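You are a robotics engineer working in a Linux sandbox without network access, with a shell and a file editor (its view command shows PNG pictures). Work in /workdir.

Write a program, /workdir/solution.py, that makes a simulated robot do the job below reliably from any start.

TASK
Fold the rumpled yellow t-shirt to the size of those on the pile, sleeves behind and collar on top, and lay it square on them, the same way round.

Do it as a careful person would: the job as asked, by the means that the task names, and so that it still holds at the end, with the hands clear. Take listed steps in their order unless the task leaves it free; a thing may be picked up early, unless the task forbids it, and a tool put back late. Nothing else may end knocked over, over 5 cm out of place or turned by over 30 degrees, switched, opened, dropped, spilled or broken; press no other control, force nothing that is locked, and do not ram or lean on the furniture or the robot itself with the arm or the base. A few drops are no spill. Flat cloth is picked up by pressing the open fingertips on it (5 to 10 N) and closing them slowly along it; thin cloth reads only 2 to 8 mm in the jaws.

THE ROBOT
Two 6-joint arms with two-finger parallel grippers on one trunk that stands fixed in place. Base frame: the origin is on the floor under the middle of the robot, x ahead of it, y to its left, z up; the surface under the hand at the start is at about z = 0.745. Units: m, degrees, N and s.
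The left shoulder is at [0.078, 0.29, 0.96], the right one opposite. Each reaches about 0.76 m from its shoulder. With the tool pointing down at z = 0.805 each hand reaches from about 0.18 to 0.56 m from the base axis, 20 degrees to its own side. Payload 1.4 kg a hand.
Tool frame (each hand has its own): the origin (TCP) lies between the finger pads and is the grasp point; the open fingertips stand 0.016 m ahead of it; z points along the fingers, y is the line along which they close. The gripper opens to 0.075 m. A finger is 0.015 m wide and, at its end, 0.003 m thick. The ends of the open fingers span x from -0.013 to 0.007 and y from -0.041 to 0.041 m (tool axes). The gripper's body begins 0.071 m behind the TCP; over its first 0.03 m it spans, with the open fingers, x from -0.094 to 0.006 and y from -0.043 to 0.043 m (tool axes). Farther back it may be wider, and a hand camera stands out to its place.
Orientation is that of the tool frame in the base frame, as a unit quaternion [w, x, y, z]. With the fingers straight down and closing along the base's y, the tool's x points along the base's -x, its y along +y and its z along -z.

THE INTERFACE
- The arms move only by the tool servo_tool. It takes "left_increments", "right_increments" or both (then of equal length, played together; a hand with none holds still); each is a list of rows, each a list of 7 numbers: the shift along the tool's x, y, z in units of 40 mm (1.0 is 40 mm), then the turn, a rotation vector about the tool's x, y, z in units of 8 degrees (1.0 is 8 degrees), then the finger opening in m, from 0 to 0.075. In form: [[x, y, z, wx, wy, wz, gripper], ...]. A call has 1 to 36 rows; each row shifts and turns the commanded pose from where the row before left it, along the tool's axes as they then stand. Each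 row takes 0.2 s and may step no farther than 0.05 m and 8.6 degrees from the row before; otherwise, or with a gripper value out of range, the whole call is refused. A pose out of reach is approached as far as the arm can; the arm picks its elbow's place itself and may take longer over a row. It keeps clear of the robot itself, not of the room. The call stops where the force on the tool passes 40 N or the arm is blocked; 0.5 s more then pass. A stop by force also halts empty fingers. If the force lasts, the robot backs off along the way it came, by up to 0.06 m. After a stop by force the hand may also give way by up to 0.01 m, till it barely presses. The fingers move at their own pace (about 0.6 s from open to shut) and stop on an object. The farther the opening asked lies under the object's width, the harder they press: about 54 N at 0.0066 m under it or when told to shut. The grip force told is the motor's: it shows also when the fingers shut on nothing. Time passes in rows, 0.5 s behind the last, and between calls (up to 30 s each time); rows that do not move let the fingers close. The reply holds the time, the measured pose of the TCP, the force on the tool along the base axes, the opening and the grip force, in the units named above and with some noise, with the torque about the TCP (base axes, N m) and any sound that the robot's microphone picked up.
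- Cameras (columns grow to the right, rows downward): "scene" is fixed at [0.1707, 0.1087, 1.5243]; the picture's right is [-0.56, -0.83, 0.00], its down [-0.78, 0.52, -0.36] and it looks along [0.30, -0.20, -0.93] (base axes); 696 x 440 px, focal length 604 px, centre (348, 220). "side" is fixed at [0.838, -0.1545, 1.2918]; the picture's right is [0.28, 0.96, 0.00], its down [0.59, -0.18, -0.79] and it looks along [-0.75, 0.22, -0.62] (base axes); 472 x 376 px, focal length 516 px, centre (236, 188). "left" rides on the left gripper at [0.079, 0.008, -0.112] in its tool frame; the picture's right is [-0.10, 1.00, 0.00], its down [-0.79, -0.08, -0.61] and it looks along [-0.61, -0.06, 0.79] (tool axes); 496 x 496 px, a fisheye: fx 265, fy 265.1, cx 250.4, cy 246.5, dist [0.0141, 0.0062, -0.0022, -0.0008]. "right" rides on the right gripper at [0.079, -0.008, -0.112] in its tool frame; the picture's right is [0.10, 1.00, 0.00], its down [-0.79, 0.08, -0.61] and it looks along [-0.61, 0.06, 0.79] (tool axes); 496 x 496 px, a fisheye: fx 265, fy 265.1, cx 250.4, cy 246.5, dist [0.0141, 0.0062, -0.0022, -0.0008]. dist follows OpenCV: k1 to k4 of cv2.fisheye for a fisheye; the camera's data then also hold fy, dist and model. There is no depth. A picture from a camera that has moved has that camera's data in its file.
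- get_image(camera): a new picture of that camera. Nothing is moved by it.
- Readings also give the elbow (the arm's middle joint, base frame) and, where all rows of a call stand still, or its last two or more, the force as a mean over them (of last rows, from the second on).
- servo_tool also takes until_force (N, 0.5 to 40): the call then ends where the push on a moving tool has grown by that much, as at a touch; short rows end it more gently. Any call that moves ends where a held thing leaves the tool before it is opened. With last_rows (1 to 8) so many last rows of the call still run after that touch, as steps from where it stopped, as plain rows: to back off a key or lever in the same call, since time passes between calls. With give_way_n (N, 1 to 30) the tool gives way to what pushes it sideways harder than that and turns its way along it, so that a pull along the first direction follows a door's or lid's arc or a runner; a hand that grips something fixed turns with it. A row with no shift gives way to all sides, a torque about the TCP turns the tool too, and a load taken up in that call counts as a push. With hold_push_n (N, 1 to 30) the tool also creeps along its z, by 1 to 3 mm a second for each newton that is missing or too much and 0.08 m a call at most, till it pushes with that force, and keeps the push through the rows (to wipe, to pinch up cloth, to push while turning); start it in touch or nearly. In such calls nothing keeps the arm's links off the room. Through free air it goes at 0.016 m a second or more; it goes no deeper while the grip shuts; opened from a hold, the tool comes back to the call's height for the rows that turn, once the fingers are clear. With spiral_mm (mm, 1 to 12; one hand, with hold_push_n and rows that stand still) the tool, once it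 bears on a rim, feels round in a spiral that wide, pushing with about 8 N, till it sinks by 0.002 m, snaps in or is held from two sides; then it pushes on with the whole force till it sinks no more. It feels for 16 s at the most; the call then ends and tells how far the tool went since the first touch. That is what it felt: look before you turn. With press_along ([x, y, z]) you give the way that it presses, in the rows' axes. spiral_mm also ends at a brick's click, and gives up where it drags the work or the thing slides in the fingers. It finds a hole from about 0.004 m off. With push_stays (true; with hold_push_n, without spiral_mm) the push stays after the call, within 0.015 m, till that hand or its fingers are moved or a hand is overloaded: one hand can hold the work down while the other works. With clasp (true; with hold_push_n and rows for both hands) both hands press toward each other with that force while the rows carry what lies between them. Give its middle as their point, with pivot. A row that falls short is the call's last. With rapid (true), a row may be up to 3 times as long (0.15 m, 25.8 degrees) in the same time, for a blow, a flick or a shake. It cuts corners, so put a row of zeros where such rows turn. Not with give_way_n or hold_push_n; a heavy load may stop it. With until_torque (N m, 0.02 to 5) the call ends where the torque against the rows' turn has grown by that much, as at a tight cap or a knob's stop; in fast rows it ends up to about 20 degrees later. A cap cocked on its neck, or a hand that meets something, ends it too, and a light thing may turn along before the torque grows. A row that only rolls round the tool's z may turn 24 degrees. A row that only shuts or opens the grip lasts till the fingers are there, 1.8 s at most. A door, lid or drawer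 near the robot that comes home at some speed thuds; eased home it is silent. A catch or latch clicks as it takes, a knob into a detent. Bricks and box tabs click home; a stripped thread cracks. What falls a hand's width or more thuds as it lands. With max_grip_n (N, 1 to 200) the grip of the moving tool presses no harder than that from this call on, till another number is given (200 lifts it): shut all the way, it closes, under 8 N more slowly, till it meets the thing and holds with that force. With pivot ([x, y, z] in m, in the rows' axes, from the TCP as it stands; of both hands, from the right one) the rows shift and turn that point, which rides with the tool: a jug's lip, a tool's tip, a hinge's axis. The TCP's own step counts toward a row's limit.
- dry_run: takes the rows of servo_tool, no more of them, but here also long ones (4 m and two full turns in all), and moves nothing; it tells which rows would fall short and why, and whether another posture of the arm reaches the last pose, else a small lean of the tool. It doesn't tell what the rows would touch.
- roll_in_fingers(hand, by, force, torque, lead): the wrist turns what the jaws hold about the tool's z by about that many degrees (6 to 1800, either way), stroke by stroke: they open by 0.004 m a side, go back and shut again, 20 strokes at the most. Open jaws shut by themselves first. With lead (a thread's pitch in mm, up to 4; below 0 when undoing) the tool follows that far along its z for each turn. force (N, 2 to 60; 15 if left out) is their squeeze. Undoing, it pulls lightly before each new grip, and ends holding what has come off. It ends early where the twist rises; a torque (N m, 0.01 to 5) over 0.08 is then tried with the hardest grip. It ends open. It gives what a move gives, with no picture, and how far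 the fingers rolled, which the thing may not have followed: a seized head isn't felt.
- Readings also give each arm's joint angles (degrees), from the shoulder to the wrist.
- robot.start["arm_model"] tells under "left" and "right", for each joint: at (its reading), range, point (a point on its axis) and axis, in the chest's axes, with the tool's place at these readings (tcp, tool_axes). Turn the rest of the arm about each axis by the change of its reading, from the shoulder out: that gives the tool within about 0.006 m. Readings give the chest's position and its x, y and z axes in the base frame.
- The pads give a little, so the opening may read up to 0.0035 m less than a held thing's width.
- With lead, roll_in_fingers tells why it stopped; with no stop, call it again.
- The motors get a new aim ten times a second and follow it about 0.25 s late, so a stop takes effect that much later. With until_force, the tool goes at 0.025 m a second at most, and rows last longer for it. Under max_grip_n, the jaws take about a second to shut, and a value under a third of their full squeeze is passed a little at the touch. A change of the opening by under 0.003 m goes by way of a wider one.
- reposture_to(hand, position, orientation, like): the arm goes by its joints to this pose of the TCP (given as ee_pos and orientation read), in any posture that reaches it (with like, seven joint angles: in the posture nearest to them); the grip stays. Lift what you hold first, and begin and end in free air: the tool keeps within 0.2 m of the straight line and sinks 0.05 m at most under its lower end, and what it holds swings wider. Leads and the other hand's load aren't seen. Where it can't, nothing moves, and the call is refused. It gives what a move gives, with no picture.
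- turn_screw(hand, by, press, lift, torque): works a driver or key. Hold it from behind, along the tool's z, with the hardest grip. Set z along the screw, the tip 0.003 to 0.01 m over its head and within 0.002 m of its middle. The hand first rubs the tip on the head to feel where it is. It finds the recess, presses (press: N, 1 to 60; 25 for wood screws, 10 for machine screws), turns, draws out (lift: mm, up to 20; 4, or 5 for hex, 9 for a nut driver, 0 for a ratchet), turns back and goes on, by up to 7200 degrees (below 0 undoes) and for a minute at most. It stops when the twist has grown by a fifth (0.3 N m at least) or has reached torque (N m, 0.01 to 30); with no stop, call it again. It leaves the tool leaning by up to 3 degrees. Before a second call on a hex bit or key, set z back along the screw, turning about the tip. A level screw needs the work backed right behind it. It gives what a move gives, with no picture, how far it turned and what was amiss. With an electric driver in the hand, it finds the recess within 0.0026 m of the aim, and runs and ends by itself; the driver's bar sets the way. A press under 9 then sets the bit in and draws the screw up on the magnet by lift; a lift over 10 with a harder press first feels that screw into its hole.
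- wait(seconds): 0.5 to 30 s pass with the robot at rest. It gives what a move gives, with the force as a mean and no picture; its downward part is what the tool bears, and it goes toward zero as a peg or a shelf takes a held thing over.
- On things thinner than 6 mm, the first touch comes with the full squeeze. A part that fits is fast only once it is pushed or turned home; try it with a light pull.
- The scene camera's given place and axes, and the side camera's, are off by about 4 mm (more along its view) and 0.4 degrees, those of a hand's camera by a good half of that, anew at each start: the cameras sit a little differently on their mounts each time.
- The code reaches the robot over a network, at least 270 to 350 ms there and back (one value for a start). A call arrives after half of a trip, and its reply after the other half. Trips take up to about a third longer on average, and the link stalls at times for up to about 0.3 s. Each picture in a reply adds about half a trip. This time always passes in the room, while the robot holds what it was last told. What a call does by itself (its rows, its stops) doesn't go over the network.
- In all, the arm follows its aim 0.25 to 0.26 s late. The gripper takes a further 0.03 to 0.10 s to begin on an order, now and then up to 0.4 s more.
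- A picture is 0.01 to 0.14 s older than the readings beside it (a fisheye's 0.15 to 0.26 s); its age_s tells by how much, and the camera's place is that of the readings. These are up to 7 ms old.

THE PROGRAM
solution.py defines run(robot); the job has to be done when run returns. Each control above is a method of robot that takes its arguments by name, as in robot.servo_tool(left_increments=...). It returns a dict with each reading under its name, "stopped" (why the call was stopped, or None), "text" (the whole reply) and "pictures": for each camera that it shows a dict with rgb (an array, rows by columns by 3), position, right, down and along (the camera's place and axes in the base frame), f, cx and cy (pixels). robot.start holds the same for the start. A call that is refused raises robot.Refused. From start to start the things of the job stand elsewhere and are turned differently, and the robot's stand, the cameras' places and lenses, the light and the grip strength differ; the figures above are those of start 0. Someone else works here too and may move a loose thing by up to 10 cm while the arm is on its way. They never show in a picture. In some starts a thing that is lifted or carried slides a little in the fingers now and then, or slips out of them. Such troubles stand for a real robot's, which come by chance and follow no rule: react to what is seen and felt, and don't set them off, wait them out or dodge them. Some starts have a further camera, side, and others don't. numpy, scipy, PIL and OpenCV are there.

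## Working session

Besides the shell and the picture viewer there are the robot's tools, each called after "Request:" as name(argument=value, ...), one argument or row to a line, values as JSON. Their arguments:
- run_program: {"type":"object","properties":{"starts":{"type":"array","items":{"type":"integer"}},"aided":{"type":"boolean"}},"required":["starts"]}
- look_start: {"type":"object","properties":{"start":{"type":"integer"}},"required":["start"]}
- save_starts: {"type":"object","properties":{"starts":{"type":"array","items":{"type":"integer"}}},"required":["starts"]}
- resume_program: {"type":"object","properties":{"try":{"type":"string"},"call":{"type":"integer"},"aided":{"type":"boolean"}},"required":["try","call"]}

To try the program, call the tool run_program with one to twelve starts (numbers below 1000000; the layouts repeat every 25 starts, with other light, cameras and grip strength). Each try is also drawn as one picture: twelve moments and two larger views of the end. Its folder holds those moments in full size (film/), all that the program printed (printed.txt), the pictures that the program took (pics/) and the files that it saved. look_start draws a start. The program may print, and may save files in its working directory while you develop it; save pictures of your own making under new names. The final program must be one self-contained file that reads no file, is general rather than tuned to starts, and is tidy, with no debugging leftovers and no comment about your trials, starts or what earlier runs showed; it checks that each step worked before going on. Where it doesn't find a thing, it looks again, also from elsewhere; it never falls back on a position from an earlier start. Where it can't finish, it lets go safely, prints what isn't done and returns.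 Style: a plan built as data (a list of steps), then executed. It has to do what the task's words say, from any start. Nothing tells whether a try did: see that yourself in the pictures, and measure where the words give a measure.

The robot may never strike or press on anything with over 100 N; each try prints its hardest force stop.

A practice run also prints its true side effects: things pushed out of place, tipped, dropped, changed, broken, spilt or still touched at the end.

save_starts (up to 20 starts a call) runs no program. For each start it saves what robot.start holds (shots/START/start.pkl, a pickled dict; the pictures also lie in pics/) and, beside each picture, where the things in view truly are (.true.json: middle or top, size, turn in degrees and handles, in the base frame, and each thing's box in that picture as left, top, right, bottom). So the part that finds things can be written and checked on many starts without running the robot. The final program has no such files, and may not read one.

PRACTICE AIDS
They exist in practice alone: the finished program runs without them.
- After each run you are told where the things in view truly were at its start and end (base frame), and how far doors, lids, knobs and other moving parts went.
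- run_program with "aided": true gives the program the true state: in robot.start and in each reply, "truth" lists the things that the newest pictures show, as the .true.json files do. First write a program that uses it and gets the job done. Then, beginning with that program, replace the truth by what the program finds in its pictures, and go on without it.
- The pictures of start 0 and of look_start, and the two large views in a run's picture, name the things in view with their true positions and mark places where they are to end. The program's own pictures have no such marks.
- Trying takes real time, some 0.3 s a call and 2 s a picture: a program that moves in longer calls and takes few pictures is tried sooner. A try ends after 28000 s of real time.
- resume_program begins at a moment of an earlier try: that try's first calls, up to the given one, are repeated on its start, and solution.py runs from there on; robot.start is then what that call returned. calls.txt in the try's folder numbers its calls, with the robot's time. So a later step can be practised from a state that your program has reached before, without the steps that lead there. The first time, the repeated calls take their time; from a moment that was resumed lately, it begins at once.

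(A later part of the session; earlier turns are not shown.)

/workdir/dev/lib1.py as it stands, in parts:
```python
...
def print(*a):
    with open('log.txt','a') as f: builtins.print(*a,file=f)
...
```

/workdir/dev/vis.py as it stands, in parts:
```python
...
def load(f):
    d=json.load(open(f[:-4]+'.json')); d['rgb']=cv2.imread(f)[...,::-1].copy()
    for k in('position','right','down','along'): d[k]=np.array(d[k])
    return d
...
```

View /workdir/pics/a.jpg

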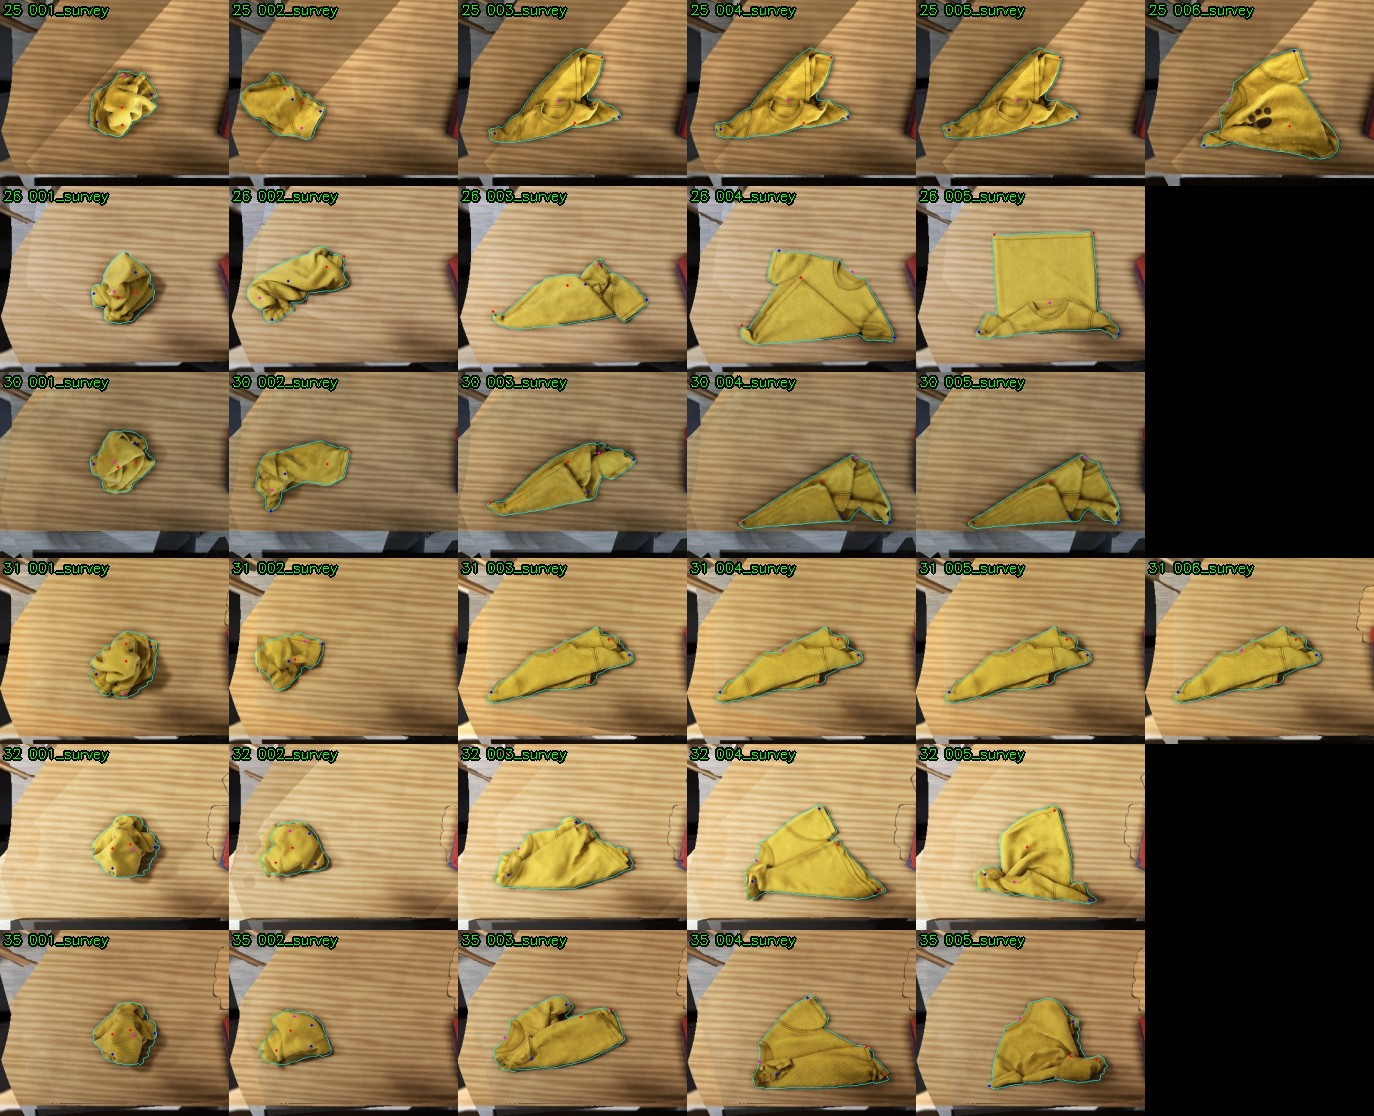

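View /workdir/pics/b.jpg

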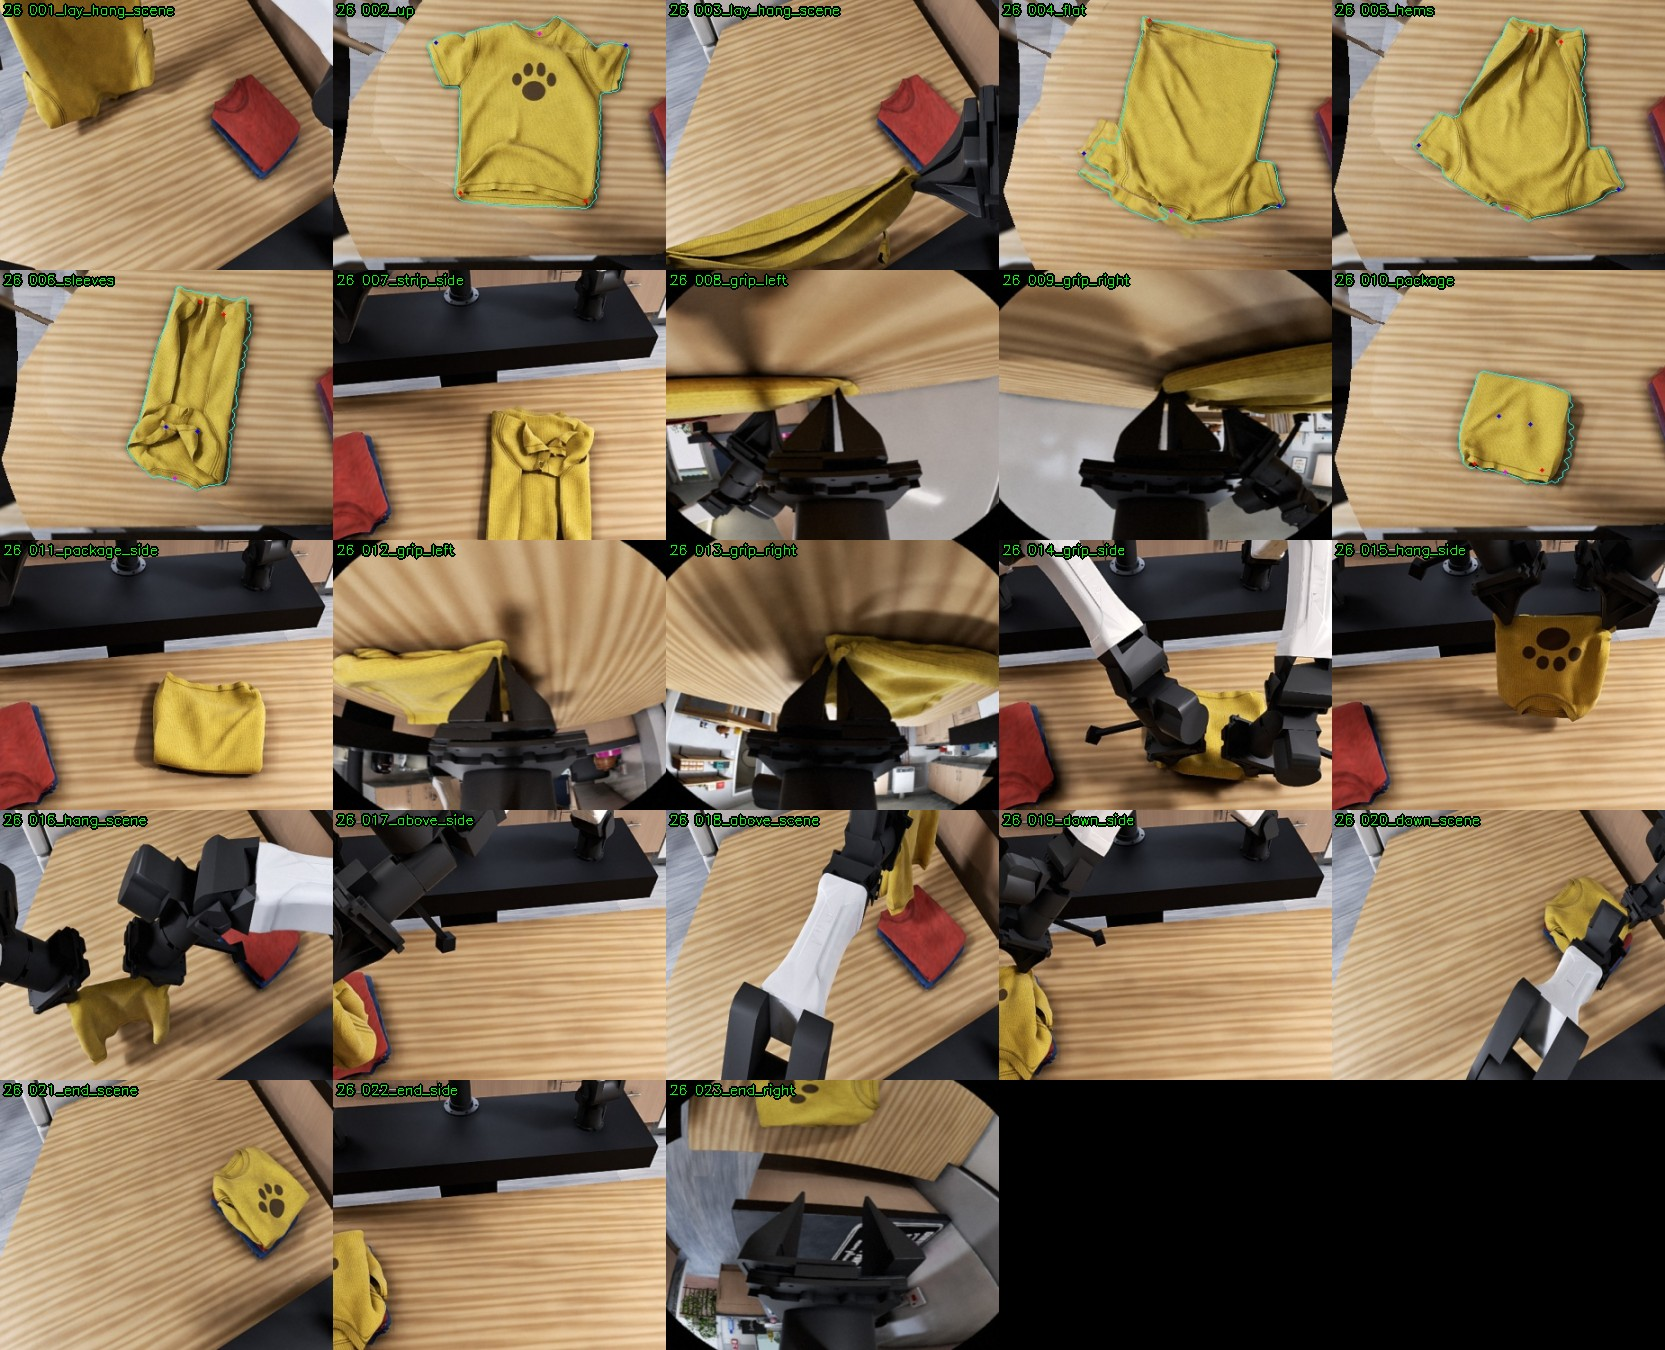

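```bash
cd /workdir; grep -v pic runs/017_start26/log.txt | cut -c1-230; cat runs/017_start26/calls.txt | tail -5; for s in 0 1 2 3 4 5 6 7 8 9 10 11; do python3 -c "
import json,glob
t=json.load(open('shots/$s/pics/000_scene.true.json'))
print($s,[(x['name'][7:10],x['centre'],x.get('yaw')) for x in t['things']], len(glob.glob('shots/$s/pics/*side.png')))"; done
```

```text
   axes left [0.55  0.274] wanted -45 got -43 15
   axes right [ 0.557 -0.019] wanted 45 got 46 27
#48 [18s cpu0.8 t=136.4] n=13 | l [0.551, 0.272, 0.76] e[11, 2, 17] F[4, 1, 6] w1.7 | r [0.562, -0.009, 0.763] e[17, 8, 22] F[3, 2, 4] w4.1
   axes left [0.27 0.26] wanted -120 got -119 10
   axes right [ 0.27 -0.02] wanted 120 got 121 10
#49 [48s cpu1.0 t=141.1] n=18 | l [0.654, 0.258, 1.188] e[-5, -2, 4] F[2, 0, 3] w1.7 | r [0.661, -0.025, 1.176] e[1, 1, -7] F[6, 3, 3] w4.1
saved 1 lay_hang_scene
   truth [[0.662, 0.253, 1.173], [0.676, -0.019, 1.166], [0.663, -0.07, 0.821], [0.674, 0.277, 0.839]] neck [0.651, 0.113, 0.763] open 0.19 top 1.196
#51 [92s cpu1.3 t=147.5] n=24 | l [0.25, 0.263, 0.853] e[-2, 0, -3] F[1, 1, -3] w35.3 | r [0.251, -0.027, 0.85] e[-1, -4, -6] F[0, 0, -2] w35.0
#52 [94s cpu1.3 t=149.1] n=4 | l [0.369, 0.372, 1.1] e[-1, 2, 0] F[-3, -2, -3] w0.0 | r [0.37, -0.159, 1.101] e[0, 1, 1] F[-4, -2, -4] w0.0
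   truth [[0.292, 0.258, 0.756], [0.274, -0.021, 0.759], [0.62, -0.111, 0.75], [0.624, 0.312, 0.753]] neck [0.644, 0.082, 0.747] open 0.87 top 0.778
saved 2 up
fit Frame(top=array([0.68931505, 0.08994312]), head=np.float64(-3.09928469333488)) 0.896857811904373
   axes left [0.287 0.258] wanted -120 got -119 15
   axes right [ 0.271 -0.033] wanted 120 got 120 15
#56 [115s cpu1.8 t=155.2] n=13 | l [0.308, 0.25, 0.762] e[12, -3, 12] F[-2, 1, 14] w3.1 | r [0.289, -0.024, 0.762] e[8, 6, 14] F[-2, -3, 10] w2.6
   axes left [0.643 0.208] wanted -55 got -53 38
   axes right [ 0.595 -0.068] wanted 35 got 35 30
#57 [150s cpu2.1 t=160.5] n=21 | l [0.229, 0.277, 1.188] e[-2, -2, -1] F[0, -2, 3] w2.9 | r [0.188, -0.01, 1.185] e[1, -1, -2] F[0, 2, 2] w2.6
saved 3 lay_hang_scene
   truth [[0.24, 0.276, 1.188], [0.198, 0.003, 1.189], [0.18, -0.013, 0.835], [0.216, 0.314, 0.857]] neck [0.249, 0.146, 0.773] open 0.18 top 1.202
#59 [187s cpu2.4 t=166.3] n=21 | l [0.663, 0.213, 0.866] e[6, 1, 14] F[-8, 0, 0] w34.6 | r [0.606, -0.076, 0.844] e[-1, 0, -10] F[5, 2, -2] w35.0
#60 [190s cpu2.4 t=168.2] n=5 | l [0.372, 0.367, 1.099] e[2, -3, -1] F[3, 2, 4] w0.0 | r [0.371, -0.162, 1.099] e[1, -2, -1] F[1, 1, 1] w0.0
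   truth [[0.675, 0.205, 0.757], [0.606, -0.08, 0.75], [0.263, -0.083, 0.759], [0.38, 0.351, 0.753]] neck [0.251, 0.157, 0.747] open 0.91 top 0.775
saved 4 flat
fit Frame(top=array([0.23265717, 0.1677052 ]), head=np.float64(165.72135250654583)) 0.9034969918349807
   axes left [0.652 0.216] wanted -14 got -16 32.0
#64 [207s cpu2.9 t=173.9] n=14 | l [0.656, 0.211, 0.761] e[14, 3, 21] F[5, 0, 4] w2.9
   axes left [0.62 0.09] wanted -14 got -13 32.0
#65 [232s cpu3.0 t=178.9] n=20 | l [0.371, 0.37, 1.094] e[1, 0, -6] F[5, 0, 4] w0.0
   axes right [ 0.578 -0.075] wanted -14 got -13 28.0
#66 [243s cpu3.1 t=182.9] n=15 | r [0.586, -0.06, 0.763] e[12, 4, 23] F[-7, -5, 5] w2.9
   axes right [0.611 0.051] wanted -14 got 1 48.0
#67 [269s cpu3.3 t=187.8] n=19 | r [0.371, -0.162, 1.1] e[1, -2, 0] F[-2, 0, -4] w0.0
#68 [270s cpu3.3 t=188.8] n=1 | l [0.371, 0.37, 1.095] e[1, 0, -5] F[1, 0, 0] w0.0 | r [0.372, -0.163, 1.1] e[2, -3, 0] F[-1, 0, -2] w0.0
   truth [[0.651, 0.097, 0.762], [0.627, 0.032, 0.762], [0.299, -0.097, 0.757], [0.397, 0.348, 0.753]] neck [0.257, 0.15, 0.749] open 0.8 top 0.773
saved 5 hems
cuff (np.float64(-0.21032306661830713), np.float64(0.15547438833739766))
cuff (np.float64(0.2179130300062799), np.float64(0.1745471553472917))
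   axes left [0.435 0.333] wanted -14 got -15 0.0
#72 [291s cpu3.7 t=194.9] n=14 | l [0.437, 0.317, 0.759] e[6, 4, 12] F[4, 1, 6] w2.9
   axes left [0.361 0.104] wanted -14 got -13 0.0
#73 [322s cpu3.8 t=201.2] n=27 | l [0.373, 0.371, 1.094] e[3, 1, -6] F[-3, -2, -5] w0.0
   axes right [ 0.348 -0.087] wanted -14 got -15 0.0
#74 [340s cpu3.8 t=205.6] n=15 | r [0.358, -0.068, 0.761] e[5, -1, 13] F[-3, -4, 6] w2.6
   axes right [0.376 0.162] wanted -14 got -8 40.0
#75 [375s cpu4.0 t=212.1] n=27 | r [0.375, -0.158, 1.095] e[5, 2, -5] F[-3, -2, -4] w0.0
#76 [377s cpu4.0 t=213.2] n=1 | l [0.372, 0.371, 1.095] e[2, 1, -5] F[0, 0, -2] w0.0 | r [0.375, -0.159, 1.096] e[5, 1, -4] F[0, 0, -2] w0.0
   truth [[0.648, 0.096, 0.754], [0.621, 0.043, 0.758], [0.362, 0.101, 0.771], [0.372, 0.172, 0.761]] neck [0.257, 0.15, 0.747] open 0.53 top 0.781
saved 6 sleeves
saved 7 strip_side
   truth [[0.648, 0.096, 0.754], [0.621, 0.043, 0.758], [0.362, 0.101, 0.771], [0.372, 0.172, 0.761]] neck [0.257, 0.15, 0.747] open 0.53 top 0.781
strip [-0.08940223  0.08063979] 0.44230717704873074
   axes left [0.674 0.148] wanted -59 got -58 49
   axes right [ 0.632 -0.017] wanted 31 got 30 41
#81 [406s cpu4.6 t=219.9] n=14 | l [0.672, 0.14, 0.76] e[17, -2, 24] F[6, 1, 4] w3.1 | r [0.636, 0.001, 0.765] e[16, 4, 27] F[-1, 0, 4] w3.1
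saved 8 grip_left
saved 9 grip_right
   truth [[0.684, 0.095, 0.753], [0.641, 0.026, 0.766], [0.383, 0.098, 0.771], [0.397, 0.168, 0.76]] neck [0.272, 0.154, 0.747] open 0.56 top 0.778
   axes left [0.281 0.238] wanted -119 got -120 25
   axes right [0.242 0.083] wanted 91 got 93 25
#84 [469s cpu4.9 t=226.9] n=24 | l [0.269, 0.247, 0.851] e[-4, -1, -3] F[0, -1, -3] w35.0 | r [0.23, 0.073, 0.847] e[1, -3, -8] F[-1, -3, -2] w34.8
#85 [474s cpu5.0 t=228.8] n=4 | l [0.368, 0.369, 1.1] e[-2, -1, 0] F[0, 0, -1] w0.0 | r [0.369, -0.165, 1.103] e[-1, -5, 3] F[-3, -2, -2] w0.0
   truth [[0.29, 0.223, 0.754], [0.276, 0.074, 0.754], [0.377, 0.1, 0.765], [0.394, 0.168, 0.759]] neck [0.272, 0.154, 0.747] open 0.31 top 0.786
saved 10 package
saved 11 package_side
   truth [[0.29, 0.223, 0.754], [0.276, 0.074, 0.754], [0.377, 0.1, 0.765], [0.394, 0.168, 0.759]] neck [0.272, 0.154, 0.747] open 0.31 top 0.786
package [-0.10746532  0.10184579] 0.24833387352321287 0.25238665602889065 0.22060283312558
   axes left [0.483 0.184] wanted -104 got -103 22
   axes right [0.446 0.039] wanted 76 got 77 22
#90 [515s cpu5.4 t=235.5] n=14 | l [0.478, 0.191, 0.765] e[7, -2, 18] F[2, 1, 8] w4.6 | r [0.443, 0.046, 0.768] e[12, 10, 23] F[3, 2, 8] w7.2
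saved 12 grip_left
saved 13 grip_right
saved 14 grip_side
   truth [[0.316, 0.239, 0.755], [0.292, 0.073, 0.756], [0.392, 0.101, 0.767], [0.408, 0.168, 0.757]] neck [0.287, 0.156, 0.747] open 0.29 top 0.786
Frame(top=array([ 0.51749689, -0.24352344]), head=17.0)
#94 [577s cpu5.6 t=239.9] n=9 | l [0.357, 0.223, 1.01] e[0, -1, -4] F[3, 0, 1] w4.1 | r [0.319, 0.064, 1.005] e[2, 0, -8] F[-1, -2, -4] w7.0
saved 15 hang_side
saved 16 hang_scene
   truth [[0.327, 0.224, 0.817], [0.305, 0.064, 0.818], [0.335, 0.115, 0.902], [0.352, 0.176, 0.9]] neck [0.376, 0.139, 0.789] open 0.1 top 1.018
#97 [630s cpu5.8 t=244.9] n=15 | l [0.483, -0.162, 1.033] e[-5, -3, -2] F[-6, 4, -2] w4.1 | r [0.545, -0.318, 1.045] e[5, 4, 1] F[-10, 1, -7] w6.7
saved 17 above_side
saved 18 above_scene
   truth [[0.458, -0.196, 0.848], [0.538, -0.34, 0.859], [0.521, -0.278, 0.94], [0.491, -0.229, 0.934]] neck [0.522, -0.252, 0.829] open 0.1 top 1.052
#100 [686s cpu6.0 t=250.0] n=15 | l [0.303, -0.223, 0.827] e[6, -2, 10] F[-2, 5, 2] w3.8 | r [0.349, -0.379, 0.818] e[5, 3, -2] F[4, 0, 0] w6.7
saved 19 down_side
saved 20 down_scene
   truth [[0.429, -0.176, 0.789], [0.495, -0.373, 0.772], [0.427, -0.296, 0.791], [0.412, -0.255, 0.811]] neck [0.521, -0.255, 0.786] open 0.3 top 0.832
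#103 [725s cpu6.1 t=253.4] n=7 | l [0.272, -0.228, 0.895] e[4, 0, -5] F[0, 3, -2] w49.9 | r [0.317, -0.388, 0.901] e[2, 3, -4] F[-2, 1, -3] w50.2
#104 [730s cpu6.1 t=256.2] n=9 | l [0.37, 0.37, 1.1] e[0, 0, 0] F[-3, -3, -6] w0.0 | r [0.424, -0.418, 1.045] e[4, 2, -5] F[-3, 0, -3] w50.2
saved 21 end_scene
saved 22 end_side
saved 23 end_right
   truth [[0.429, -0.175, 0.789], [0.494, -0.363, 0.76], [0.427, -0.296, 0.791], [0.412, -0.256, 0.81]] neck [0.52, -0.253, 0.787] open 0.32 top 0.825
103 253.4 s servo_tool
104 256.2 s servo_tool
105 256.6 s get_image
106 257.1 s get_image
107 257.7 s get_image
0 [('ell', [0.385, 0.145, 0.779], None), ('red', [0.363, -0.279, 0.776], -106.0), ('blu', [0.361, -0.275, 0.755], -109.0)] 1
1 [('ell', [0.386, 0.139, 0.779], None), ('red', [0.408, -0.277, 0.776], -73.0), ('blu', [0.406, -0.27, 0.755], -75.0)] 1
2 [('ell', [0.385, 0.145, 0.779], None), ('red', [0.336, -0.274, 0.776], -91.0), ('blu', [0.334, -0.273, 0.755], -94.0)] 1
3 [('ell', [0.385, 0.145, 0.779], None), ('red', [0.36, -0.289, 0.776], -93.0), ('blu', [0.358, -0.289, 0.755], -96.0)] 1
4 [('ell', [0.386, 0.139, 0.779], None), ('red', [0.357, -0.272, 0.776], -85.0), ('blu', [0.357, -0.266, 0.755], -87.0)] 1
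5 [('ell', [0.436, 0.139, 0.779], None), ('red', [0.434, -0.286, 0.776], -91.0), ('blu', [0.433, -0.285, 0.755], -93.0)] 1
6 [('ell', [0.375, 0.135, 0.779], None), ('red', [0.405, -0.286, 0.776], -84.0), ('blu', [0.405, -0.28, 0.755], -87.0)] 1
7 [('ell', [0.374, 0.14, 0.779], None), ('red', [0.399, -0.279, 0.776], -104.0), ('blu', [0.398, -0.277, 0.755], -107.0)] 1
8 [('ell', [0.385, 0.145, 0.779], None), ('red', [0.369, -0.274, 0.776], -97.0), ('blu', [0.367, -0.276, 0.755], -100.0)] 1
9 [('ell', [0.374, 0.14, 0.779], None), ('red', [0.327, -0.272, 0.776], -92.0), ('blu', [0.325, -0.271, 0.755], -95.0)] 1
10 [('ell', [0.374, 0.14, 0.779], None), ('red', [0.353, -0.275, 0.776], -81.0), ('blu', [0.353, -0.266, 0.755], -83.0)] 1
11 [('ell', [0.375, 0.135, 0.779], None), ('red', [0.368, -0.281, 0.776], -86.0), ('blu', [0.369, -0.276, 0.755], -89.0)] 1
```

```bash
cd /workdir; grep -rh "dry\|row " runs/009_start0/*.txt runs/012_start0/*.txt runs/015_start0/*.txt | cut -c1-260 | head -120
```

```text
2 2.0 s dry_run
3 2.4 s dry_run
4 2.7 s dry_run
5 3.0 s dry_run
6 3.4 s dry_run
7 3.7 s dry_run
8 4.0 s dry_run
9 4.3 s dry_run
10 4.7 s dry_run
11 5.0 s dry_run
12 5.3 s dry_run
13 5.6 s dry_run
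14 6.0 s dry_run
15 6.3 s dry_run
16 6.6 s dry_run
17 7.0 s dry_run
18 7.3 s dry_run
19 7.6 s dry_run
20 8.0 s dry_run
21 8.3 s dry_run
22 8.7 s dry_run
23 9.0 s dry_run
24 9.3 s dry_run
25 9.7 s dry_run
26 10.0 s dry_run
27 10.3 s dry_run
28 10.7 s dry_run
29 11.1 s dry_run
30 11.4 s dry_run
31 11.7 s dry_run
32 12.0 s dry_run
33 12.4 s dry_run
34 12.7 s dry_run
35 13.0 s dry_run
36 13.3 s dry_run
37 13.7 s dry_run
38 14.0 s dry_run
39 14.3 s dry_run
40 14.6 s dry_run
41 15.1 s dry_run
42 15.4 s dry_run
43 15.8 s dry_run
44 16.1 s dry_run
45 16.4 s dry_run
46 16.8 s dry_run
47 17.1 s dry_run
48 17.4 s dry_run
49 17.8 s dry_run
50 18.1 s dry_run
51 18.4 s dry_run
52 18.8 s dry_run
53 19.1 s dry_run
54 19.4 s dry_run
55 19.7 s dry_run
56 20.0 s dry_run
57 20.4 s dry_run
58 20.7 s dry_run
59 21.0 s dry_run
60 21.3 s dry_run
61 21.6 s dry_run
62 22.0 s dry_run
63 22.4 s dry_run
64 22.7 s dry_run
65 23.0 s dry_run
66 23.4 s dry_run
67 23.7 s dry_run
68 24.0 s dry_run
69 24.4 s dry_run
70 24.7 s dry_run
71 25.0 s dry_run
72 25.4 s dry_run
73 25.7 s dry_run
74 26.0 s dry_run
75 26.4 s dry_run
76 26.6 s dry_run
77 27.0 s dry_run
78 27.3 s dry_run
79 27.7 s dry_run
80 28.0 s dry_run
81 28.3 s dry_run
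82 28.6 s dry_run
83 28.9 s dry_run
84 29.2 s dry_run
85 29.6 s dry_run
86 29.9 s dry_run
87 30.2 s dry_run
88 30.6 s dry_run
89 31.0 s dry_run
90 31.3 s dry_run
91 31.6 s dry_run
92 31.9 s dry_run
93 32.3 s dry_run
94 32.6 s dry_run
95 33.0 s dry_run
96 33.3 s dry_run
97 33.6 s dry_run
98 33.9 s dry_run
99 34.2 s dry_run
100 34.6 s dry_run
101 35.0 s dry_run
102 35.3 s dry_run
103 35.6 s dry_run
104 36.0 s dry_run
105 36.4 s dry_run
106 36.7 s dry_run
107 37.0 s dry_run
108 37.4 s dry_run
109 37.7 s dry_run
110 38.0 s dry_run
111 38.4 s dry_run
112 38.7 s dry_run
113 39.1 s dry_run
114 39.4 s dry_run
115 39.7 s dry_run
116 40.0 s dry_run
117 40.4 s dry_run
118 40.7 s dry_run
119 41.2 s dry_run
120 41.6 s dry_run
121 41.9 s dry_run
```

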